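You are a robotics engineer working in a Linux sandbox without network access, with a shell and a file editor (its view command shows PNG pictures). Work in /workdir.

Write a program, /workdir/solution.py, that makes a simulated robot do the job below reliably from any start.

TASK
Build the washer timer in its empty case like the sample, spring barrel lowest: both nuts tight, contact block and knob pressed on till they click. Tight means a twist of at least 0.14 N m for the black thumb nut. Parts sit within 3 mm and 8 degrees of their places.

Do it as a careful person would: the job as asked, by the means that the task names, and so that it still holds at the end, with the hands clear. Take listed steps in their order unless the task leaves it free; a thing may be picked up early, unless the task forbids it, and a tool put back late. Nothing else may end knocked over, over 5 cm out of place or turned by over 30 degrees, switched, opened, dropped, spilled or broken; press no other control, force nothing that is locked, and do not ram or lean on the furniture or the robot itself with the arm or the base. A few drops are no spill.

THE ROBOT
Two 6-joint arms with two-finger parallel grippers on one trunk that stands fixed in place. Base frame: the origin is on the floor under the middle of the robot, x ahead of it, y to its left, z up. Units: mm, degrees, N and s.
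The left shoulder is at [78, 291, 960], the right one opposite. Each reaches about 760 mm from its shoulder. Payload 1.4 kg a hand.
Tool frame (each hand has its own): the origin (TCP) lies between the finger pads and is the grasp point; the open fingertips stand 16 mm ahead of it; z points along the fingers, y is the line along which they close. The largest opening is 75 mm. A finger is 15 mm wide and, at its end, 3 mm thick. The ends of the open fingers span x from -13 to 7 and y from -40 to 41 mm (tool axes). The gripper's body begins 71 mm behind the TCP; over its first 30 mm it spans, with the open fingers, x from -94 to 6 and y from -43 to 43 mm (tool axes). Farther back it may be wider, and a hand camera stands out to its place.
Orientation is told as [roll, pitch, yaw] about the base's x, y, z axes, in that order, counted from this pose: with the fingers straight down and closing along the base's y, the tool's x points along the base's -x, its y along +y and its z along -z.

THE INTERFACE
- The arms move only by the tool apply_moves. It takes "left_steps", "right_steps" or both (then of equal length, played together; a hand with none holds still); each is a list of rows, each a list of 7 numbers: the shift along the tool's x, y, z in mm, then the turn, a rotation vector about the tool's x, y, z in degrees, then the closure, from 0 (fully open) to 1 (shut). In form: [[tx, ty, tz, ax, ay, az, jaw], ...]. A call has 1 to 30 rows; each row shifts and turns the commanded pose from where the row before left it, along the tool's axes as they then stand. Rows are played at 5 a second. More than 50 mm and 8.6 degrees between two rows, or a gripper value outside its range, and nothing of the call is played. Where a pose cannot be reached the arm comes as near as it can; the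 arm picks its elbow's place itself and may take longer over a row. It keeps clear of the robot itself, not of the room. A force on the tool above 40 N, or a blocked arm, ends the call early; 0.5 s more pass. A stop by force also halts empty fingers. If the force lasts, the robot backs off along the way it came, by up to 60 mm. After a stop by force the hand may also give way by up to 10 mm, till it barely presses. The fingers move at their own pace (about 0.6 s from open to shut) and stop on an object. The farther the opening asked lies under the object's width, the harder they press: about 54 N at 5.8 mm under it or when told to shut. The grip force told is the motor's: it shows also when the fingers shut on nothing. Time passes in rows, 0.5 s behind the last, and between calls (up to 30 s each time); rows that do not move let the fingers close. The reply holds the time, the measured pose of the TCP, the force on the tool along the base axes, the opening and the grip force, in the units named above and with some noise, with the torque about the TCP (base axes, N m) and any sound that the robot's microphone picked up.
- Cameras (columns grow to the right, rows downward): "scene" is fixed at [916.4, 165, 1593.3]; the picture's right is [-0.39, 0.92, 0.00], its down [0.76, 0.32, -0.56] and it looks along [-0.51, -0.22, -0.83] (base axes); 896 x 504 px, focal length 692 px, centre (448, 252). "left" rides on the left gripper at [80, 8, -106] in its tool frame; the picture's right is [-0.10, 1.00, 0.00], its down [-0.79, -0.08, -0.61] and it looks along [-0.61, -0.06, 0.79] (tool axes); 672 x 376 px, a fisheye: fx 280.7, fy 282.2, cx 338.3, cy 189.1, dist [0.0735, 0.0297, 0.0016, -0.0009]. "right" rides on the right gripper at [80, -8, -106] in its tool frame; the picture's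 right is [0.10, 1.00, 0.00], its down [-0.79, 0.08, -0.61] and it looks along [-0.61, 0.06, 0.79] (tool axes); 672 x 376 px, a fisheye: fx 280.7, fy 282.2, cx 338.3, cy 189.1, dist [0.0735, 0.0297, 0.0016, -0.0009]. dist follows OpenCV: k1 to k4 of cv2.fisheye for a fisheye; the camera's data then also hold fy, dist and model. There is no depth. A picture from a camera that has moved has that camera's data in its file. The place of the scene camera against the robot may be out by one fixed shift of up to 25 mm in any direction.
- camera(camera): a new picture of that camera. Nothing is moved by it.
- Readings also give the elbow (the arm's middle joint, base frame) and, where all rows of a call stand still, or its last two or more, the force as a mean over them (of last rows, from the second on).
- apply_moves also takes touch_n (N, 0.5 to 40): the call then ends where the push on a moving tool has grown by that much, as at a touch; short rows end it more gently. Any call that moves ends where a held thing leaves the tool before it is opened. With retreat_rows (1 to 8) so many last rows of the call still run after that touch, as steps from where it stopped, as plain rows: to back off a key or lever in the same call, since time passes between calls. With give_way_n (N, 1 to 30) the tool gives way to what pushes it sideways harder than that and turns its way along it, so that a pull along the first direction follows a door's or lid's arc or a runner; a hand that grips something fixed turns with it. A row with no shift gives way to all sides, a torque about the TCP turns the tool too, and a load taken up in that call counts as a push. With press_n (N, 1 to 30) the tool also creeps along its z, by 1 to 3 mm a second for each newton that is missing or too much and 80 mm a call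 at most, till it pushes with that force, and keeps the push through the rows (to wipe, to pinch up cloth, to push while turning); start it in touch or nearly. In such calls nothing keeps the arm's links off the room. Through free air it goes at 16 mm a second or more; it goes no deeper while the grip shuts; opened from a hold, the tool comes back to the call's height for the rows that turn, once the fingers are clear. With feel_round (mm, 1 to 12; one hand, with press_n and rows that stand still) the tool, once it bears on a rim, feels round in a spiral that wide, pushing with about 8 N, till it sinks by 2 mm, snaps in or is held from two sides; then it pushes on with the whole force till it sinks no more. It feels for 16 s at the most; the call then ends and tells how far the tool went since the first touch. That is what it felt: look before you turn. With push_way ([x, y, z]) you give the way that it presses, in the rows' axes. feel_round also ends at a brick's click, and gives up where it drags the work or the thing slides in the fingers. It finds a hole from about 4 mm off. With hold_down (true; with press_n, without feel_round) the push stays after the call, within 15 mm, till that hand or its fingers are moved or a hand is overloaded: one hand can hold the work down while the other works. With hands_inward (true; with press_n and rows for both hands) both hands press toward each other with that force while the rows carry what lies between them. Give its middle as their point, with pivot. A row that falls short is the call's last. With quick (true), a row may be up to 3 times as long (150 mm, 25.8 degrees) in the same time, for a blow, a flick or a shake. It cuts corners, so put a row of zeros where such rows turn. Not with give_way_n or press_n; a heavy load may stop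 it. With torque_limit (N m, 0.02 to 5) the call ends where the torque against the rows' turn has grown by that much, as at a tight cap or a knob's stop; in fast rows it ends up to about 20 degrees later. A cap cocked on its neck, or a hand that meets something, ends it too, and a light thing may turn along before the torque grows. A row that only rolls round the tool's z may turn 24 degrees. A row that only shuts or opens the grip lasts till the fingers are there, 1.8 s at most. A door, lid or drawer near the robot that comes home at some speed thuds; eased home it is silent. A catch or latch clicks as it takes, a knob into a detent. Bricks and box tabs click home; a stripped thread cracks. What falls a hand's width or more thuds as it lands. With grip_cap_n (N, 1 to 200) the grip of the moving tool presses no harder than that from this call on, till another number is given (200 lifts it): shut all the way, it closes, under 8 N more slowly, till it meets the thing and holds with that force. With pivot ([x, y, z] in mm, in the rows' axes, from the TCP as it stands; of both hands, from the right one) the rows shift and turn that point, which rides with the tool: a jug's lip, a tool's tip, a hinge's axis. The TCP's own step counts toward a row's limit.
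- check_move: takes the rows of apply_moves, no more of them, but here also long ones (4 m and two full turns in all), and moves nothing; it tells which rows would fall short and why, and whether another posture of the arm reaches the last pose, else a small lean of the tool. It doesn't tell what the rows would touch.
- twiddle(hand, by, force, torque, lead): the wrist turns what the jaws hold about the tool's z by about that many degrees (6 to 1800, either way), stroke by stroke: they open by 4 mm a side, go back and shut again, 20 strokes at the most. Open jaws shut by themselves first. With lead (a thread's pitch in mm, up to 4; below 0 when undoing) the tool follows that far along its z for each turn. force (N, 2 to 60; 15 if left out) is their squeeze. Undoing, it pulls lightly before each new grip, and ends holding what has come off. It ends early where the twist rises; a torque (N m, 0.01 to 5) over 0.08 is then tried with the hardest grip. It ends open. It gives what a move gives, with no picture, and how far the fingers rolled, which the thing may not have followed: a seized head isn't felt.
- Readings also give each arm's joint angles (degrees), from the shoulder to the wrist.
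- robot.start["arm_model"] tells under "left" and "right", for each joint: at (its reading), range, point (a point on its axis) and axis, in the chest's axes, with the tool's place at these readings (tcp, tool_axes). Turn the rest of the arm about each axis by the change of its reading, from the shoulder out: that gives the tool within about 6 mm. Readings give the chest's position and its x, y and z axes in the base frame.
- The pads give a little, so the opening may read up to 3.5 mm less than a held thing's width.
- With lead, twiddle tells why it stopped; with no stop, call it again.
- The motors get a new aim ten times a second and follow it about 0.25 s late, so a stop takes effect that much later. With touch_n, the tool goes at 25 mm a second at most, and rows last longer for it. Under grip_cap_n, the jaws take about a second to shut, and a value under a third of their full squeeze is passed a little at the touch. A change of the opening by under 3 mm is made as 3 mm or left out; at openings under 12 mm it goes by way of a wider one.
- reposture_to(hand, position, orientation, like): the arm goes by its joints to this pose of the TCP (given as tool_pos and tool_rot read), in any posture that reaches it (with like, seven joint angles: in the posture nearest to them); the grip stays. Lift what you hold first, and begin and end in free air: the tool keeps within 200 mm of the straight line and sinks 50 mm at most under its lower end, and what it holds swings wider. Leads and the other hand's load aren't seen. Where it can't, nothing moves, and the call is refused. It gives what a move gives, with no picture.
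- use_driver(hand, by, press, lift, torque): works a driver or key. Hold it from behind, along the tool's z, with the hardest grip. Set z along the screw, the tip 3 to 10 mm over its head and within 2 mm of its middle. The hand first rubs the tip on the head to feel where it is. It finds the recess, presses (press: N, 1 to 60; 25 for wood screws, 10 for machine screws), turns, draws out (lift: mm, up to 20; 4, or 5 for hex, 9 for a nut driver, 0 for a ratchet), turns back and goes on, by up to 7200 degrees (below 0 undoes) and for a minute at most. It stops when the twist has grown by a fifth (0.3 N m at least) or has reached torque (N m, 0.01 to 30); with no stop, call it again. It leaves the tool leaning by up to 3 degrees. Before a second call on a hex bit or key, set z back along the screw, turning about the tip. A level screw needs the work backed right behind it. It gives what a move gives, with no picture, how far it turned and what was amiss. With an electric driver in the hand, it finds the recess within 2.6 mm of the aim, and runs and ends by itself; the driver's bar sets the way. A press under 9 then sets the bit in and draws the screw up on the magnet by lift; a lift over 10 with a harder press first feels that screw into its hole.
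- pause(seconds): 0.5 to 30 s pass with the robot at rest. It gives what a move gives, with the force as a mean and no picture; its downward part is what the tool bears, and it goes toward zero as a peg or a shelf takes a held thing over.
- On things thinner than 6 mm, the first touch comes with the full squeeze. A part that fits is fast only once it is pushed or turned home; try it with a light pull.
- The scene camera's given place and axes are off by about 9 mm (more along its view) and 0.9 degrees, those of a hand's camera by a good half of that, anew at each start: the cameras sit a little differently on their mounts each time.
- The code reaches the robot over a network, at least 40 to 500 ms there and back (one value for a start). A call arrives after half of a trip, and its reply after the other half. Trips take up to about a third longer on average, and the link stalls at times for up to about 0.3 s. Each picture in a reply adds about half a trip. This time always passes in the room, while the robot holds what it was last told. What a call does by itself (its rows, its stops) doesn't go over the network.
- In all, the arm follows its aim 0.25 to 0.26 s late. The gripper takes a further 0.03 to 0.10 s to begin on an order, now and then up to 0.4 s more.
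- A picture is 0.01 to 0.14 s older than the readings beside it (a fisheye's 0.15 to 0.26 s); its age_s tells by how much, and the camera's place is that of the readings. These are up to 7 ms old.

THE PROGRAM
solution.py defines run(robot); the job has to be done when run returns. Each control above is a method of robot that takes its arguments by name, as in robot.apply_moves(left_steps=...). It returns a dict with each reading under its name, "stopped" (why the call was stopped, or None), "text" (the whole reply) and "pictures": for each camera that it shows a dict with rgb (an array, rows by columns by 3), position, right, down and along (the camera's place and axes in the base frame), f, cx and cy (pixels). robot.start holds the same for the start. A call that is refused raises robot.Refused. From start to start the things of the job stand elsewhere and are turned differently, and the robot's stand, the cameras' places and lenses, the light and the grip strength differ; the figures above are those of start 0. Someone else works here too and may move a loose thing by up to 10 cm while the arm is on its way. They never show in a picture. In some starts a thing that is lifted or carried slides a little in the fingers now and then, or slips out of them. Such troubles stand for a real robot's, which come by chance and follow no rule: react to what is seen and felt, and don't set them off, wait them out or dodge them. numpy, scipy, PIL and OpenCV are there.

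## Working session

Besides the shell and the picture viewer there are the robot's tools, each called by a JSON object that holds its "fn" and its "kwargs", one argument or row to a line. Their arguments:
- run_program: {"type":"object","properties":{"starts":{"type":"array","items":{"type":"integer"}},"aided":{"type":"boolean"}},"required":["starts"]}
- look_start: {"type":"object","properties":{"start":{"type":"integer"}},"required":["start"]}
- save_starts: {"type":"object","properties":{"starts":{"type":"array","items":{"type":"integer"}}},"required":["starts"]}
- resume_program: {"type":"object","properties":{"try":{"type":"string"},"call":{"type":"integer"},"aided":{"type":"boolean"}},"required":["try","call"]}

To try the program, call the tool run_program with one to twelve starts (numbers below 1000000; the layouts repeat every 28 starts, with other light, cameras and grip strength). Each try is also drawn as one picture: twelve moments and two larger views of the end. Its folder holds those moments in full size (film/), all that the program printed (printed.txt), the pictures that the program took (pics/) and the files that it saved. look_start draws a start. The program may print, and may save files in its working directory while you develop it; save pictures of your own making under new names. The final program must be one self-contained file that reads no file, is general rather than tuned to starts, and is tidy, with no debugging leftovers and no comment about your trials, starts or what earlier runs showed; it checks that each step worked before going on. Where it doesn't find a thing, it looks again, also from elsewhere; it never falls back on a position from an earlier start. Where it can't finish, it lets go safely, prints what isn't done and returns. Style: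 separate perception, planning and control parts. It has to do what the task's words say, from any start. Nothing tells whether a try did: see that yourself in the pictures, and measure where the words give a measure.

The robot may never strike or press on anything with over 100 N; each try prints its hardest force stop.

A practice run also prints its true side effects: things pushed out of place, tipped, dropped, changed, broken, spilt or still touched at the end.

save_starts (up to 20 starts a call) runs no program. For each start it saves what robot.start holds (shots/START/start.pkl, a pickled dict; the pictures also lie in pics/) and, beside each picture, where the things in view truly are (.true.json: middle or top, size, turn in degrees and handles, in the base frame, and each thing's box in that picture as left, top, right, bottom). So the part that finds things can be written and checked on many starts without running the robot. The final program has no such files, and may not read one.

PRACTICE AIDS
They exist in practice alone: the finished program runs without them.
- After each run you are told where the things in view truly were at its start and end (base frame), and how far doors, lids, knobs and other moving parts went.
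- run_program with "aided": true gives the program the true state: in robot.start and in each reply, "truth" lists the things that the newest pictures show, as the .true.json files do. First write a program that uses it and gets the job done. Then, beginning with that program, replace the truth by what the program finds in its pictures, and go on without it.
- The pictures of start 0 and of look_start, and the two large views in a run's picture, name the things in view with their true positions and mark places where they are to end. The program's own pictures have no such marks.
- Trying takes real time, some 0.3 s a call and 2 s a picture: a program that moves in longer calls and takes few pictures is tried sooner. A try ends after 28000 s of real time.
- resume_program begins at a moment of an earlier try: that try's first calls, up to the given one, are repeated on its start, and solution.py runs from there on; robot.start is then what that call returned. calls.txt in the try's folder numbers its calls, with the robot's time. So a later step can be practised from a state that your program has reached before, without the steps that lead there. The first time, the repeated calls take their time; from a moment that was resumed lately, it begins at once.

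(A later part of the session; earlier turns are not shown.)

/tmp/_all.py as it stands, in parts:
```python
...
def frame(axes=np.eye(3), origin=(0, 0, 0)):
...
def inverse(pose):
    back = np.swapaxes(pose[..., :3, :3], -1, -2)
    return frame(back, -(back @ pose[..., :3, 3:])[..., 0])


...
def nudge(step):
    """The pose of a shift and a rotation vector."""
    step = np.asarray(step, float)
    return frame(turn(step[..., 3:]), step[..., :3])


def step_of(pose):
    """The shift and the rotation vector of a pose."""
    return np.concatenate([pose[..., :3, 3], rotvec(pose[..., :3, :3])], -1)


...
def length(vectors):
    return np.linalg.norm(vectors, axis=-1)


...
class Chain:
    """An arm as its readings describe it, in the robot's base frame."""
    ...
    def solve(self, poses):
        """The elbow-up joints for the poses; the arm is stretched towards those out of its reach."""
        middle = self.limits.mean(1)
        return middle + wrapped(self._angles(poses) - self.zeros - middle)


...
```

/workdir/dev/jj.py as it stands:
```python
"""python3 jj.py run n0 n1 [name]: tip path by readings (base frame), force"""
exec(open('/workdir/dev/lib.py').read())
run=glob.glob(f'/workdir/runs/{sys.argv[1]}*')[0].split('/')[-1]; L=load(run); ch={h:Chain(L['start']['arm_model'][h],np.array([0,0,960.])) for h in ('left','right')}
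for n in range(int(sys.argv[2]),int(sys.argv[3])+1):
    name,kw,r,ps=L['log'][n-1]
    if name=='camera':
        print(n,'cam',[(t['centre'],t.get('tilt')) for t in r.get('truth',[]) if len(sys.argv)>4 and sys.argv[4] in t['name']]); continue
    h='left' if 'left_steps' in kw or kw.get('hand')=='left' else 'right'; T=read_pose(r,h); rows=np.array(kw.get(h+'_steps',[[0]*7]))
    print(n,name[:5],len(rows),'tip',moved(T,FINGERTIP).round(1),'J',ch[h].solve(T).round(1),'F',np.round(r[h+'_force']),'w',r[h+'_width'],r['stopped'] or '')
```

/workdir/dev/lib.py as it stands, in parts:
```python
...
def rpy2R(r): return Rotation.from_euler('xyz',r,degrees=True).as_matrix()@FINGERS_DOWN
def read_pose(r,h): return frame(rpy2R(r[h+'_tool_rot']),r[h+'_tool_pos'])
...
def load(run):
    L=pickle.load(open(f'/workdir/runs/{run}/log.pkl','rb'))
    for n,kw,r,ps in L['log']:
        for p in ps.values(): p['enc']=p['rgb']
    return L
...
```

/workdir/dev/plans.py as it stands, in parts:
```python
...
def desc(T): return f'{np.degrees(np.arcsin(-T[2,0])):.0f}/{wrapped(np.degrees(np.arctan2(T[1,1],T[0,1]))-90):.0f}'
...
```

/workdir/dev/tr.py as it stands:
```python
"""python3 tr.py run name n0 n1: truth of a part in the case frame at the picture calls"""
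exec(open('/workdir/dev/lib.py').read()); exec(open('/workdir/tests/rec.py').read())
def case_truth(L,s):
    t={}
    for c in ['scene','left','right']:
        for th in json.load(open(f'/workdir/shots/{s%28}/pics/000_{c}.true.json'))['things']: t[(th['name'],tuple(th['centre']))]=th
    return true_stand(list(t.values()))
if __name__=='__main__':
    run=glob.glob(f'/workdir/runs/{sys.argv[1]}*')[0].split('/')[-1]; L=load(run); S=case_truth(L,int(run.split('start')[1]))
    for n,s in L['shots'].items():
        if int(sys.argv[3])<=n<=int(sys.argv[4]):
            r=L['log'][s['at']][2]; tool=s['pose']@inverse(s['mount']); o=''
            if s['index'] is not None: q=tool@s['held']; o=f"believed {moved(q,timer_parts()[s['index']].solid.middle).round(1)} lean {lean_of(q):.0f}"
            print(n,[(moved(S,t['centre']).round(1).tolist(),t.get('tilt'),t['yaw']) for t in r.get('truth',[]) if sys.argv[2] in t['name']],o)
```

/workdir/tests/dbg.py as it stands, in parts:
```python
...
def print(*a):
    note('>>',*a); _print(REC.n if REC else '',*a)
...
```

```bash
cd /workdir; for s in 57 61; do echo "--- $s"; sed -n '/checkpoint contact block/,/checkpoint top plate/p' runs/026_start$s/notes.txt | grep -vE "cam |fit |sight|steady|deepen" | cut -c1-170; done | head -150
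```

```text
--- 57
153|343 checkpoint contact block
154|358 == contact block right 14 [-76.6 -4.3 6.0] 15/10 [-94.1 255.1 6.0] 15/70 12.0
160|370   at grip: ahead 0.5 aside -0.5 deep 0.1 open 43
162|374   shut 29.1 52.1
165|380    held 0.71/98 [-0.0 0.5 0.2 0.0 0.0 -0.2]
167|384   lowered [-0.5 -1.2 0.3 0.1 -0.2 -0.0]
171|405 == contact block left 10 [-94.2 253.9 6.0] -30/-20 [-60.0 200.0 1.3] 48/-80 12.0
177|417   at grip: ahead -0.9 aside 1.1 deep -1.2 open 60
179|421   shut 27.3 49.9
182|429    held 0.77/169 [-0.2 0.1 -0.7 0.3 -0.1 0.0]
184|433   lowered [-3.4 -1.7 -0.5 -0.4 0.9 -0.2]
187|443 == contact block right 4 [-62.3 203.1 0.0] 15/-80 [-35.0 22.0 15.0] 15/0 12.0
195|460   at grip: ahead -1.4 aside -0.3 deep 0.2 open 59
197|465   shut 27.0 51.9
200|472    held 0.95/235 [-0.4 -0.0 0.3 -0.0 0.2 -0.0]
202|475    held 0.88/199 [-0.3 -0.0 0.2 0.0 0.0 0.0]
202|475   hover [-3.9 0.2 1.7 0.1 0.7 0.1]
204|480   peck [-2.6 -0.4 0.0 0.3 0.8 0.3] [1.0 0.2 0.0]
207|483    held 0.89/198 [-0.1 -0.0 0.1 0.0 -0.0 0.0]
207|483   hover [-2.5 -1.0 0.5 -0.0 0.6 0.1]
209|487   peck [0.7 0.2 -4.5 0.3 0.3 0.1] [1.0 0.1 0.0]
210|489   press 4.0 [1.6 0.6 1.5 0.3 0.1 0.2] [0.8, 0.0, 9.9]
211|490   press 8.0 [1.9 -0.3 1.5 0.4 0.0 0.1] [1.5, -0.3, 14.3]
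212|492   press 12.0 [3.0 0.6 0.6 -0.0 -0.2 0.3] [2.5, 1.0, 18.4]
213|493   press 16.0 [2.4 0.7 -0.3 0.1 -0.1 0.3] [1.1, 0.8, 22.1]
214|494   press 20.0 [3.1 1.3 -0.1 0.1 -0.2 0.3] [-1.7, -2.4, 25.9]
215|496   !! stopped in row 3 (right hand): the arm was blocked (hand on something outside); the commanded pose is now the measured one
215|496   press 24.0 [0.7 1.0 -0.8 0.2 0.3 0.3] [-2.1, -0.6, 5.2]
215|496   eased [0.7 1.0 -0.8 0.2 0.3 0.3] [-2.1, -0.6, 5.2]
215|496 >> the contact block does not click
219|505    held 0.84/236 [-0.2 -0.1 0.1 -0.1 -0.2 0.0]
221|509   lowered [0.5 1.8 0.9 0.5 -0.2 -0.2]
224|515 == contact block right 7 [-60.4 202.9 0.0] 20/-80 [-35.0 22.0 15.0] 20/0 12.0
231|526   at grip: ahead 0.1 aside -0.3 deep 1.1 open 60
233|531   shut 27.0 51.7
236|539    held 0.90/229 [-0.5 -0.0 0.2 0.0 0.1 -0.0]
238|541    held 0.89/231 [-0.1 0.0 0.1 0.0 -0.1 -0.0]
238|541   hover [0.2 -0.3 6.2 -0.1 -0.3 -0.1]
239|544   peck [0.5 -0.6 -4.9 -0.1 -0.2 -0.1] [-0.2 0.2 0.0]
240|546   press 4.0 [1.9 -0.8 1.3 -0.1 -0.5 0.1] [1.7, 0.8, 11.5]
241|547   press 8.0 [3.1 -0.8 1.2 -0.3 -1.1 0.2] [0.2, 0.1, 14.2]
242|548   press 12.0 [3.9 -0.5 1.3 -0.2 -1.2 0.3] [0.3, -0.3, 15.8]
243|550   !! heard: snap
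243|550   press 16.0 [4.0 -0.1 0.5 -0.1 -1.4 0.4] [1.7, 0.0, 19.3]
244|551   eased [0.8 -0.8 -0.0 -0.1 -0.7 0.1] [-0.8, -1.5, 5.6]
247|555   check 0.81/280 height 0.5 lean 0 0.8 0.8 0.8
247|555 checkpoint top plate
--- 61
156|376 checkpoint contact block
156|376 == contact block left 15 [-143.4 171.6 6.0] 45/-50 [-35.0 22.0 15.0] -45/-180 12.0
162|392   at grip: ahead 4.2 aside -2.3 deep -0.8 open 60
167|400   at grip: ahead -0.8 aside 0.4 deep -1.1 open 60
169|406   shut 26.6 53.0
173|417    held 0.84/177 [0.0 -0.1 -0.4 -0.0 0.1 0.0]
175|420    held 0.71/191 [0.0 0.0 -0.4 -0.0 0.0 0.0]
175|420   hover [-1.4 1.4 1.3 0.5 0.6 0.2]
177|425   peck [1.9 -7.8 1.6 -1.5 0.1 0.1] [-0.8 1.2 0.0]
180|429    held 0.75/191 [0.1 -0.0 -0.3 -0.0 -0.0 0.0]
180|429   hover [-1.0 1.6 0.8 0.6 -0.1 0.4]
182|434   peck [0.9 -4.7 1.5 -0.7 -2.1 0.1] [-1.2 2.4 0.0]
185|438    held 0.74/191 [0.0 0.0 -0.3 0.0 0.0 0.0]
185|438   hover [-0.8 0.8 1.9 0.6 -0.3 -0.0]
187|443   peck [1.8 -6.9 0.2 -1.9 -0.9 -0.1] [-1.2 3.6 0.0]
190|446    held 0.76/191 [0.0 -0.0 -0.2 -0.0 0.0 0.0]
190|446   hover [-1.1 5.2 0.3 1.3 -0.3 0.3]
192|452   peck [-1.0 -4.1 -0.2 -0.5 0.4 0.3] [-1.5 4.8 0.0]
195|455    held 0.76/186 [0.0 0.0 -0.2 -0.0 -0.0 0.0]
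195|455   hover [-1.3 0.2 1.7 -0.1 0.2 0.1]
198|462   peck [0.0 0.5 -0.8 -1.4 -0.8 -0.1] [-1.4 3.8 0.0]
201|466    held 0.78/186 [0.1 0.0 -0.1 0.0 -0.0 0.0]
201|466   hover [-1.4 -1.9 9.1 -0.5 0.1 0.2]
203|471   peck [4.8 -0.1 0.1 -1.8 -2.2 0.6] [-2.0 3.1 0.0]
206|475    held 0.79/185 [0.0 0.0 -0.1 0.0 0.0 0.0]
206|475   hover [-1.2 -1.9 7.6 -0.1 0.2 0.1]
208|480   peck [-4.6 -3.5 1.1 -1.8 1.8 -0.3] [-1.5 4.3 0.0]
211|484    held 0.77/188 [-0.1 -0.0 -0.1 -0.0 0.1 0.0]
211|484   hover [-2.0 -8.4 5.7 -2.0 0.2 0.1]
213|490   peck [1.0 4.7 1.7 -3.2 -1.2 0.3] [-1.8 3.1 0.0]
216|493    held 0.80/187 [-0.1 -0.0 -0.1 -0.0 0.2 0.0]
216|493   hover [-2.4 -0.0 6.4 0.1 0.4 0.3]
218|498   peck [0.5 2.0 -1.8 -0.5 -0.3 0.3] [-2.0 2.6 0.0]
221|502    held 0.77/182 [0.1 -0.0 -0.1 0.0 -0.1 -0.0]
221|502   hover [-1.7 -6.5 8.2 -1.5 -0.4 -0.1]
223|507   peck [-0.6 -3.1 1.0 -3.6 -0.8 -0.3] [-1.8 3.8 0.0]
226|511    held 0.78/185 [-0.1 0.0 -0.1 0.0 0.1 0.0]
226|511   hover [-1.9 -2.3 6.2 -0.1 -0.1 0.1]
228|516   peck [-1.2 -0.1 0.6 -1.2 0.4 0.2] [-1.9 3.3 0.0]
231|520    held 0.77/184 [0.1 0.0 -0.0 0.0 -0.1 0.0]
231|520   hover [-1.3 -3.5 7.2 -0.4 -0.1 -0.1]
233|525   peck [1.5 3.5 0.9 -1.6 -1.5 -0.1] [-1.7 2.4 0.0]
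236|528    held 0.78/185 [-0.0 0.0 -0.1 0.0 0.0 0.0]
236|528   hover [-1.8 -1.5 7.2 -0.2 0.1 -0.2]
238|534   peck [-0.9 -2.0 0.1 -1.6 0.4 -0.2] [-1.9 3.5 0.0]
241|537    held 0.76/188 [0.1 0.0 -0.0 0.0 -0.0 0.0]
241|537   hover [-1.6 -1.0 6.1 -0.0 0.3 0.1]
243|542   peck [1.2 0.1 -1.2 -0.9 -1.6 0.2] [-1.6 2.7 0.0]
244|544 >> the contact block does not go on
248|555    held 0.83/179 [0.1 -0.0 0.1 -0.0 -0.2 -0.1]
250|560   lowered [0.9 -2.8 0.5 -0.2 0.2 -0.9]
251|561   !! stopped in row 1 (left hand): the force on the tool passed its limit at 40 N (the readings are from after the stop); the commanded pose is now the measured o
255|577 == contact block right 16 [-141.5 173.8 6.0] 40/-50 [-140.0 120.0 1.3] -38/-120 12.0
262|594   at grip: ahead 1.5 aside 3.1 deep -1.6 open 60
264|600   shut 26.6 51.9
268|610    held 0.92/209 [0.9 -0.1 0.1 0.1 -0.0 -0.1]
270|615   lowered [-0.9 0.6 1.6 0.4 -0.2 0.1]
272|619 == contact block right 9 [-140.8 119.8 0.0] 40/60 [-35.0 22.0 15.0] 40/0 12.0
280|641   at grip: ahead -0.7 aside -0.7 deep 1.2 open 60
282|646   shut 27.0 53.1
285|652    held 0.85/219 [-0.6 0.1 -0.6 -0.1 -0.1 -0.0]
287|655    held 0.83/205 [-0.1 0.0 -0.0 0.0 -0.1 -0.0]
287|655   hover [-1.4 2.2 6.0 0.5 -0.0 0.2]
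289|660   peck [-1.5 -1.1 -0.5 -0.2 -0.0 -0.4] [0.7 0.5 0.0]
292|664    held 0.83/219 [0.1 0.0 0.1 0.0 0.0 -0.0]
292|664   hover [-2.6 1.6 2.9 0.3 0.5 0.1]
294|669   peck [-0.2 0.2 -0.7 -0.2 0.0 0.6] [0.7 0.4 0.0]
297|673    held 0.80/208 [0.1 0.0 0.0 0.1 -0.0 -0.0]
297|673   hover [-1.2 0.4 1.5 -0.1 0.4 -0.1]
298|677   peck [-0.2 -0.2 -5.3 -0.2 0.3 -0.2] [0.2 0.5 0.0]
299|678   press 4.0 [0.8 -0.3 2.5 -0.3 -0.2 -0.2] [-0.5, -2.1, 6.7]
300|680   press 8.0 [2.2 -0.5 3.8 -0.4 -0.5 -0.2] [-0.8, -1.4, 12.6]
301|682   !! stopped in row 3 (right hand): the arm was blocked; the commanded pose is now the measured one
301|682   press 12.0 [-0.7 1.3 -0.4 -0.1 0.5 -0.2] [0.5, 0.3, 3.8]
301|682   eased [-0.7 1.3 -0.4 -0.1 0.5 -0.2] [0.5, 0.3, 3.8]
301|682 >> the contact block does not click
305|690    held 0.89/225 [-0.4 -0.0 -0.2 -0.0 0.0 -0.0]
307|695   lowered [-1.3 6.3 -0.1 1.2 0.2 0.1]
310|701 == contact block right 13 [-146.9 121.9 0.0] 40/60 [-35.0 22.0 15.0] 40/0 12.0
316|714   at grip: ahead -1.3 aside -0.8 deep -0.5 open 60
318|720   shut 27.0 51.7
321|726    held 0.82/228 [-0.5 0.0 -0.4 -0.2 -0.2 0.0]
323|729    held 0.84/228 [-0.1 -0.0 -0.0 -0.1 0.0 0.0]
323|729   hover [-1.9 2.7 4.3 0.4 0.6 0.3]
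325|734   peck [-1.1 -1.1 -0.9 -0.2 0.7 -0.3] [0.4 0.5 0.0]
328|738    held 0.82/218 [-0.1 0.0 0.1 -0.0 -0.1 0.0]
328|738   hover [0.5 1.4 6.8 0.3 -0.2 -0.0]
330|743   peck [-0.4 -0.5 -0.7 -0.1 -0.3 -0.4] [0.5 0.7 0.0]
333|746    held 0.85/224 [-0.0 -0.0 -0.0 -0.0 0.0 0.0]
333|746   hover [-1.4 1.3 2.8 0.2 0.3 0.1]
335|751   peck [1.3 2.1 -0.4 0.2 -0.2 0.3] [-0.2 -0.1 0.0]
338|755    held 0.85/216 [-0.1 0.0 -0.0 0.0 0.1 0.0]
338|755   hover [-2.3 1.5 0.4 0.2 0.7 -0.1]
340|760   peck [0.5 -0.9 -0.9 0.0 0.7 -0.5] [0.2 0.2 0.0]
343|764    held 0.83/218 [-0.0 -0.0 0.0 -0.0 -0.1 0.0]
343|764   hover [1.5 0.2 6.2 0.1 -0.2 -0.0]
345|769   peck [6.7 -0.3 1.2 -0.1 -1.8 0.2] [-1.0 0.1 0.0]
348|773    held 0.83/215 [-0.0 -0.0 0.0 -0.0 -0.1 0.0]
348|773   hover [3.3 -0.8 10.6 0.1 -1.0 -0.4]
350|778   peck [-1.3 -0.8 -0.8 -0.5 -2.0 -0.7] [-1.5 0.5 0.0]
353|782    held 0.80/235 [-0.0 0.0 0.0 0.1 -0.1 -0.0]
```

```bash
cd /workdir; sed -n '/checkpoint contact block/,/checkpoint top plate/p' runs/026_start61/notes.txt | grep -E "press|==|>>|!!|eased" | tail -n +9| cut -c1-170; echo; sed -n '/checkpoint knob/,$p' runs/026_start58/notes.txt | grep -E "press|==|>>|!!|eased|peck" | cut -c1-170; grep -h "blocked" runs/02[56]_*/notes.txt | cut -c1-100
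```

```text
301|682   press 12.0 [-0.7 1.3 -0.4 -0.1 0.5 -0.2] [0.5, 0.3, 3.8]
301|682   eased [-0.7 1.3 -0.4 -0.1 0.5 -0.2] [0.5, 0.3, 3.8]
301|682 >> the contact block does not click
310|701 == contact block right 13 [-146.9 121.9 0.0] 40/60 [-35.0 22.0 15.0] 40/0 12.0
360|796   press 4.0 [1.3 -0.8 3.0 -0.5 -0.8 -0.1] [-1.7, -1.7, 5.9]
361|798   press 8.0 [2.3 -0.9 3.6 -0.6 -0.8 -0.0] [-4.9, -4.5, 11.1]
362|800   !! stopped in row 3 (right hand): the arm was blocked; the commanded pose is now the measured one
362|800   press 12.0 [-0.4 0.9 0.1 -0.4 0.2 0.1] [0.7, -0.9, 5.2]
362|800   eased [-0.4 0.9 0.1 -0.4 0.2 0.1] [0.7, -0.9, 5.2]
362|800 >> the contact block does not click
373|831 == contact block left 15 [-149.3 123.1 0.0] -0/-120 [-140.0 120.0 1.3] 12/-180 12.0
392|884 == contact block right 12 [-136.5 122.3 0.0] 40/1 [-35.0 22.0 15.0] 40/0 12.0
408|920   press 4.0 [0.8 -0.8 3.4 0.2 0.4 -0.6] [-2.3, -0.8, 7.2]
409|922   press 8.0 [2.0 -1.3 4.4 0.2 0.2 -0.5] [-5.3, -3.2, 12.2]
410|924   !! heard: snap stopped in row 3 (right hand): the arm was blocked; the commanded pose is now the measured one
410|924   press 12.0 [-1.6 -2.1 -0.9 0.5 1.3 -0.7] [0.1, 0.1, 3.3]
410|924   eased [-1.6 -2.1 -0.9 0.5 1.3 -0.7] [0.1, 0.1, 3.3]

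524|1048 == knob left 3 [-70.0 299.0 -3.0] 15/10 [0.0 22.0 58.8] 15/-60 12.0
543|1081   peck [-1.9 -1.3 -5.2 -0.5 -0.3 2.5] [0.9 -0.4 0.0]
544|1082   press 4.0 [-1.4 -1.2 4.6 -0.5 -1.0 2.4] [4.2, -0.6, 6.0]
545|1083   press 8.0 [-1.1 -1.3 4.7 -0.5 -1.1 2.4] [3.3, 0.8, 9.3]
546|1085   press 12.0 [-1.2 -1.1 5.1 -0.6 -1.2 2.4] [2.8, 0.3, 13.9]
547|1086   press 16.0 [-1.0 -1.3 5.4 -0.5 -1.2 2.5] [0.3, 0.5, 14.1]
548|1087   press 20.0 [-1.0 -1.0 5.5 -0.5 -1.2 2.5] [-0.7, 0.9, 16.2]
549|1088   press 24.0 [-1.0 -0.9 5.6 -0.4 -1.4 2.5] [-0.7, 0.5, 21.1]
550|1090   eased [-1.0 -1.1 3.1 -0.5 -1.1 2.6] [1.9, 0.0, 0.1]
550|1090 >> the knob does not click
558|1105 == knob left 3 [-70.4 300.5 -3.0] 15/-99 [0.0 22.0 58.8] 15/-120 12.0
573|1134   peck [-2.4 -4.8 -1.8 -0.8 3.0 5.2] [1.2 -1.2 0.0]
578|1142   peck [-0.7 -1.3 -1.5 -0.4 0.9 -0.0] [1.4 -1.6 0.0]
583|1149   peck [-2.8 -0.0 -0.8 -0.2 1.5 -0.3] [1.1 -2.0 0.0]
588|1156   peck [0.8 -0.2 -8.0 -2.2 -0.1 3.8] [1.0 -2.4 0.0]
589|1157   press 4.0 [1.1 0.4 0.8 -2.2 -0.3 4.1] [1.2, 0.2, 8.5]
590|1158   press 8.0 [1.7 0.2 1.1 -2.1 -0.4 4.0] [0.5, -0.2, 12.2]
591|1160   press 12.0 [1.9 0.8 1.2 -2.0 -0.3 4.0] [0.2, 0.7, 17.0]
592|1161   press 16.0 [1.2 1.9 1.4 -1.8 -0.3 4.1] [-1.5, -0.6, 18.8]
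593|1162   press 20.0 [-0.2 0.9 -0.2 -2.0 -0.3 4.2] [0.0, 0.1, 24.7]
594|1163   press 24.0 [-0.7 -0.2 -3.6 -2.4 -0.1 4.2] [-0.3, 0.1, 26.4]
595|1165   eased [0.7 0.6 -1.1 -2.2 -0.2 4.3] [-0.9, 1.0, 7.2]
595|1165 >> the knob does not click
604|1182 == knob left 4 [-79.9 307.2 -3.0] -0/61 [0.0 22.0 58.8] -0/50 12.0
619|1212   peck [-1.3 0.5 -8.6 -0.8 0.2 -0.2] [0.5 0.3 0.0]
620|1214   press 4.0 [-0.8 0.4 0.4 -1.0 0.2 -0.2] [0.7, 0.0, 5.9]
621|1215   press 8.0 [-1.1 0.2 0.9 -1.0 0.2 -0.3] [-0.4, 0.7, 9.7]
622|1216   press 12.0 [-1.2 0.1 0.7 -1.1 0.2 -0.3] [-2.2, 0.4, 13.8]
623|1217   !! heard: snap
623|1217   press 16.0 [-0.8 -0.5 0.4 -1.2 0.2 -0.3] [1.0, 0.2, 18.8]
624|1219   eased [-0.8 -0.1 -1.4 -0.9 0.2 -0.3] [1.0, 1.3, 4.9]
628|1228 >> the timer is built
465|927   !! stopped in row 21 (right hand): the arm was blocked (hand on something outside); the co
762|1500   !! heard: snap stopped in row 3 (right hand): the arm was blocked; the commanded pose is 
215|496   !! stopped in row 3 (right hand): the arm was blocked (hand on something outside); the com
301|682   !! stopped in row 3 (right hand): the arm was blocked; the commanded pose is now the measu
362|800   !! stopped in row 3 (right hand): the arm was blocked; the commanded pose is now the measu
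410|924   !! heard: snap stopped in row 3 (right hand): the arm was blocked; the commanded pose is n
```

```bash
cd /workdir/dev; cat > pr.py <<'EOF'
"""all press calls: commanded minus measured, force"""
exec(open('/workdir/dev/lib.py').read()); exec(open('/workdir/tests/rec.py').read())
import re
for d in sorted(sum((glob.glob(f'/workdir/runs/{a}*') for a in sys.argv[1:]),[])):
    run=d.split('/')[-1]; L=load(run); notes=open(d+'/notes.txt').read()
    press={int(m[1]):m[2] for m in re.finditer(r'(\d+)\|\d+   press (\S+)',notes)}
    last={n for n in press if n+1 not in press}
    for h in ('left','right'):
        ch=Chain(L['start']['arm_model'][h],np.array([0,0,960.])); T=None
        for n,(name,kw,r,ps) in enumerate(L['log'],1):
            if name=='reposture_to' and kw['hand']==h: T=frame(rpy2R(kw['orientation']),kw['position'])
            if name!='apply_moves' or h+'_steps' not in kw or T is None: continue
            for row in kw[h+'_steps']: T=T@nudge(row[:6])
            R=read_pose(r,h)
            if n in last: print(run[-2:],n,press[n],'tilt',desc(R) if 0 else f'{np.degrees(np.arcsin(-R[2,0])):.0f}','off',f'{length((T-R)[:3,3]):.0f}mm {length(step_of(inverse(R)@T)[3:]):.0f}deg','lag',(ch.solve(T)-ch.solve(R)).round(),'F',np.round(r[h+'_force']),f'w{r[h+"_width"]:.0f}','SNAP' if 'snap' in r['text'].partition('heard:')[2] else 'no',(r['stopped'] or '')[:45])
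            if r['stopped']: T=None
EOF
python3 pr.py 025 026
```

```text
40 348 12.0 tilt 16 off 68mm 8deg lag [-0.  6.  3. -0.  0.  0.] F [ 2.  1. 15.] w27 SNAP 
41 349 12.0 tilt 25 off 105mm 15deg lag [-0.  7.  4.  5. -1. -0.] F [-3. -3. 17.] w27 SNAP 
42 256 12.0 tilt -7 off 82mm 11deg lag [ 0.  6.  2.  1. -6.  0.] F [ 0.  2. 16.] w27 SNAP 
44 517 16.0 tilt 8 off 73mm 9deg lag [ 0.  5.  5. -1. -1. -0.] F [-3.  4. 18.] w31 SNAP 
44 222 16.0 tilt 9 off 73mm 8deg lag [ 0.  7.  3. -1.  0.  0.] F [-1. -3. 20.] w27 SNAP 
45 240 16.0 tilt 6 off 75mm 9deg lag [-0.  7.  3. -1.  1.  0.] F [ 0. -0. 24.] w27 SNAP 
46 312 16.0 tilt 11 off 81mm 10deg lag [ 0.  7.  3.  0.  1. -0.] F [-0.  0. 20.] w27 SNAP 
46 598 16.0 tilt 17 off 79mm 12deg lag [-0.  7.  2.  3. -1. -1.] F [ 0. -0. 19.] w31 SNAP 
47 477 16.0 tilt 28 off 113mm 18deg lag [-0.  8.  3.  7. -0. -1.] F [-1. -1. 19.] w30 SNAP 
47 198 16.0 tilt 5 off 77mm 10deg lag [ 0.  7.  3. -1.  1. -1.] F [ 1. -1. 21.] w27 SNAP 
48 252 16.0 tilt 17 off 95mm 13deg lag [-0.  7.  4.  2. -0. -1.] F [ 2.  0. 21.] w27 SNAP 
48 684 16.0 tilt 25 off 114mm 18deg lag [ 0.  8.  4.  6. -2. -1.] F [-3. -2. 20.] w30 SNAP 
49 192 12.0 tilt 7 off 33mm 5deg lag [ 0.  3.  2. -1.  1.  0.] F [ 1. -2. 19.] w27 SNAP 
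50 201 12.0 tilt 19 off 72mm 9deg lag [ 0.  6.  3. -0. -1. -0.] F [ 0. -1. 17.] w27 SNAP 
50 570 16.0 tilt 17 off 98mm 15deg lag [ 0.  7.  4.  4. -1. -0.] F [ 1.  0. 20.] w31 SNAP 
51 248 12.0 tilt 11 off 34mm 5deg lag [-0.  4.  2. -1. -0. -1.] F [-1.  0. 17.] w27 SNAP 
51 523 16.0 tilt -6 off 34mm 4deg lag [ 0.  4.  2. -4.  4.  1.] F [ 1. -2. 16.] w31 SNAP 
56 234 16.0 tilt 23 off 107mm 15deg lag [ 0.  7.  5.  4. -0.  0.] F [ 2.  0. 20.] w27 SNAP 
56 762 16.0 tilt 32 off 137mm 23deg lag [ 0.  8.  4. 10. -2. -0.] F [-2. -1.  5.] w30 SNAP stopped in row 3 (right hand): the arm was bl
57 738 16.0 tilt 24 off 107mm 18deg lag [ 1.  8.  3.  8.  0. -0.] F [-1.  2. 19.] w31 SNAP 
57 215 24.0 tilt 16 off 143mm 18deg lag [ 0. 11.  5.  1. -1.  1.] F [-2. -1.  5.] w27 no stopped in row 3 (right hand): the arm was bl
57 243 16.0 tilt 22 off 107mm 15deg lag [ 0.  7.  4.  4.  0. -0.] F [ 2.  0. 19.] w27 SNAP 
58 216 12.0 tilt 8 off 65mm 8deg lag [-0.  6.  3. -0.  0. -1.] F [ 1. -1. 16.] w27 SNAP 
58 549 24.0 tilt 9 off 89mm 11deg lag [ 0.  8.  5. -1. -1.  1.] F [-1.  0. 21.] w31 no 
58 594 24.0 tilt 23 off 120mm 18deg lag [ 0. 10.  5.  2.  4.  0.] F [-0.  0. 26.] w30 no 
58 623 16.0 tilt 0 off 86mm 12deg lag [ 0.  7.  3.  1.  5. -1.] F [ 1.  0. 19.] w31 SNAP 
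59 278 12.0 tilt 12 off 67mm 8deg lag [ 0.  6.  3. -1.  1.  1.] F [ 1.  1. 18.] w27 SNAP 
59 584 16.0 tilt 13 off 81mm 12deg lag [-0.  7.  3.  2. -1. -1.] F [-1. -1. 19.] w31 SNAP 
60 265 12.0 tilt 16 off 71mm 8deg lag [ 0.  5.  4. -0.  0.  1.] F [ 2. -1. 16.] w27 SNAP 
60 690 16.0 tilt 22 off 102mm 15deg lag [-0.  8.  3.  5.  1.  0.] F [-1.  1. 19.] w31 SNAP 
61 301 12.0 tilt 38 off 138mm 21deg lag [1. 7. 4. 9. 1. 1.] F [0. 0. 4.] w27 no stopped in row 3 (right hand): the arm was bl
61 362 12.0 tilt 37 off 137mm 20deg lag [ 0.  7.  4.  8.  1. -1.] F [ 1. -1.  5.] w27 no stopped in row 3 (right hand): the arm was bl
61 410 12.0 tilt 37 off 136mm 20deg lag [-0.  7.  5.  8.  2.  0.] F [0. 0. 3.] w27 SNAP stopped in row 3 (right hand): the arm was bl
62 741 12.0 tilt 28 off 88mm 13deg lag [0. 6. 3. 4. 0. 1.] F [ 0.  1. 14.] w31 SNAP 
62 229 16.0 tilt 30 off 134mm 20deg lag [0. 8. 4. 7. 0. 1.] F [-4. -3. 21.] w27 SNAP 
64 236 12.0 tilt 7 off 37mm 5deg lag [ 1.  4.  2. -1.  1.  1.] F [ 1.  0. 19.] w27 SNAP 
64 524 16.0 tilt 7 off 52mm 7deg lag [ 0.  6.  3. -2. -0.  0.] F [-0.  2. 18.] w30 SNAP 
65 218 16.0 tilt 17 off 87mm 10deg lag [ 0.  8.  3. -0. -1.  1.] F [ 1.  0. 21.] w27 SNAP 
65 581 12.0 tilt 20 off 78mm 12deg lag [-0.  6.  3.  3.  1.  1.] F [ 2. -0. 17.] w30 SNAP 
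66 223 16.0 tilt 11 off 83mm 10deg lag [ 0.  7.  3. -1. -1.  1.] F [-2. -1. 20.] w27 SNAP 
66 576 16.0 tilt 28 off 114mm 18deg lag [-0.  7.  4.  7. -2. -0.] F [-2.  0. 19.] w30 SNAP 
67 225 16.0 tilt 8 off 79mm 9deg lag [-0.  6.  4. -1.  0. -1.] F [-2.  2. 19.] w27 SNAP 
67 533 16.0 tilt 10 off 73mm 10deg lag [-0.  5.  5. -1. -0.  1.] F [ 1. -2. 20.] w30 SNAP 
```

```bash
cd /workdir/dev; python3 tr.py 026_start58 knob 536 625; python3 jj.py 026_start58 541 551;  python3 jj.py 026_start58 586 596; python3 tr.py 026_start57 block 200 220
```

```text
540 [([3.5, 26.6, 106.0], 5, 123.0)] believed [  5.3  23.2 103.7] lean 0
542 [([1.4, 23.1, 92.0], 5, 122.0)] believed [ 2.4 20.3 86.3] lean 1
553 [([-69.3, 297.4, 49.0], 3, -167.0)] believed [-66.6 296.8  42.9] lean 1
560 [([-73.6, 301.7, 8.0], 7, -167.0)] 
562 [([-73.6, 301.7, 8.0], 7, -167.0)] 
564 [([-73.6, 301.7, 8.0], 7, -167.0)] 
569 [([2.1, 23.8, 107.0], 5, 175.0)] believed [  1.6  22.5 104. ] lean 0
571 [([2.8, 21.7, 89.0], 5, 174.0)] believed [ 2.5 20.4 85.9] lean 1
576 [([-0.7, 22.4, 82.0], 8, 174.0)] believed [-1.5 21.1 79.3] lean 0
581 [([-0.7, 23.8, 80.0], 8, 173.0)] believed [-2.1 22.6 77. ] lean 1
586 [([-1.4, 27.3, 79.0], 8, 174.0)] believed [-2.4 25.5 76.2] lean 1
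598 [([-68.6, 303.8, 45.0], 8, -166.0)] believed [-68.8 301.6  43.1] lean 1
607 [([-78.5, 309.5, 6.0], 0, -165.0)] 
609 [([-78.5, 309.5, 6.0], 0, -165.0)] 
611 [([-78.5, 309.5, 6.0], 0, -165.0)] 
616 [([-0.7, 21.0, 105.0], 1, -176.0)] believed [  0.7  22.  104.9] lean 0
618 [([-0.0, 20.3, 84.0], 2, -177.0)] believed [ 0.8 20.1 83.5] lean 1
541 apply 6 tip [535.9 159.7 826.1] J [16.1 61.4 42.4 67.2 89.5  1.8] F [0. 1. 1.] w 31.0 
542 cam []
543 apply 9 tip [532.6 157.6 813.6] J [16.1 60.8 46.3 64.1 89.3  4.5] F [ 5. -1.  2.] w 31.0 
544 apply 3 tip [531.9 158.  813.2] J [16.1 59.8 48.3 62.7 89.3  4.5] F [ 4. -1.  6.] w 31.0 
545 apply 3 tip [531.7 158.  812.3] J [16.1 59.8 48.6 62.4 89.3  4.5] F [3. 1. 9.] w 31.0 
546 apply 3 tip [531.2 158.3 811.7] J [16.1 59.7 48.8 62.4 89.3  4.5] F [ 3.  0. 14.] w 31.0 
547 apply 3 tip [531.1 158.2 811.1] J [16.1 59.9 48.6 62.5 89.4  4.5] F [ 0.  0. 14.] w 31.0 
548 apply 3 tip [530.7 158.6 810.3] J [16.1 59.9 48.7 62.5 89.4  4.5] F [-1.  1. 16.] w 30.8 
549 apply 3 tip [530.2 158.8 809.4] J [16.1 59.8 49.2 62.1 89.5  4.5] F [-1.  0. 21.] w 30.8 
550 apply 3 tip [532.5 157.9 812.7] J [16.1 59.7 48.7 62.3 89.4  4.6] F [2. 0. 0.] w 30.8 
551 apply 5 tip [529.8 158.3 820.7] J [16.  59.9 46.5 65.  89.2  4.6] F [-0.  0. -2.] w 30.8 
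586 cam []
587 apply 9 tip [535.8 163.  810. ] J [ 12.2  52.3  63.7  53.7  67.2 -55.2] F [-1.  0.  2.] w 30.5 
588 apply 3 tip [535.7 162.8 803.9] J [ 12.2  52.7  64.3  52.7  67.2 -55.1] F [-0. -1.  2.] w 30.5 
589 apply 3 tip [535.4 163.2 802.7] J [ 12.1  52.8  64.5  52.6  67.2 -54.8] F [1. 0. 8.] w 30.5 
590 apply 3 tip [534.7 163.2 801.9] J [ 12.2  52.8  64.6  52.5  67.3 -54.8] F [ 0. -0. 12.] w 30.5 
591 apply 3 tip [534.4 163.7 801. ] J [ 12.2  52.9  64.6  52.6  67.4 -54.9] F [ 0.  1. 17.] w 30.5 
592 apply 3 tip [534.3 164.5 800.2] J [ 12.1  53.   64.6  52.6  67.6 -54.8] F [-2. -1. 19.] w 30.5 
593 apply 3 tip [531.9 165.4 797.6] J [ 12.1  53.   65.2  52.4  67.6 -54.8] F [ 0.  0. 25.] w 30.5 
594 apply 3 tip [530.  165.9 793.6] J [ 12.1  53.5  65.2  52.5  67.6 -54.8] F [-0.  0. 26.] w 30.5 
595 apply 3 tip [536.  162.8 802. ] J [ 12.1  52.8  64.6  52.2  67.1 -54.6] F [-1.  1.  7.] w 30.5 
596 apply 5 tip [533.7 163.2 815.8] J [ 12.1  52.3  62.4  55.7  67.1 -54.6] F [ 0. -1. -1.] w 30.5 
200 [([-31.1, 20.3, 76.0], 2, 135.0), ([165.4, 10.4, 6.0], 0, 125.0), ([166.1, -49.7, 6.0], 0, 145.0)] believed [-29.2  20.7  76.9] lean 1
202 [([-38.9, 22.4, 38.0], 0, 135.0), ([165.4, 10.4, 6.0], 0, 125.0), ([166.1, -49.7, 6.0], 0, 145.0)] believed [-38.4  22.1  37.2] lean 1
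207 [([-38.2, 21.7, 36.0], 0, 135.0), ([165.4, 10.4, 6.0], 0, 125.0), ([166.1, -49.7, 6.0], 0, 145.0)] believed [-37.2  21.   36.1] lean 1
219 [([-66.5, 201.3, 47.0], 1, 55.0)] believed [-66.5 200.7  47.9] lean 1
```

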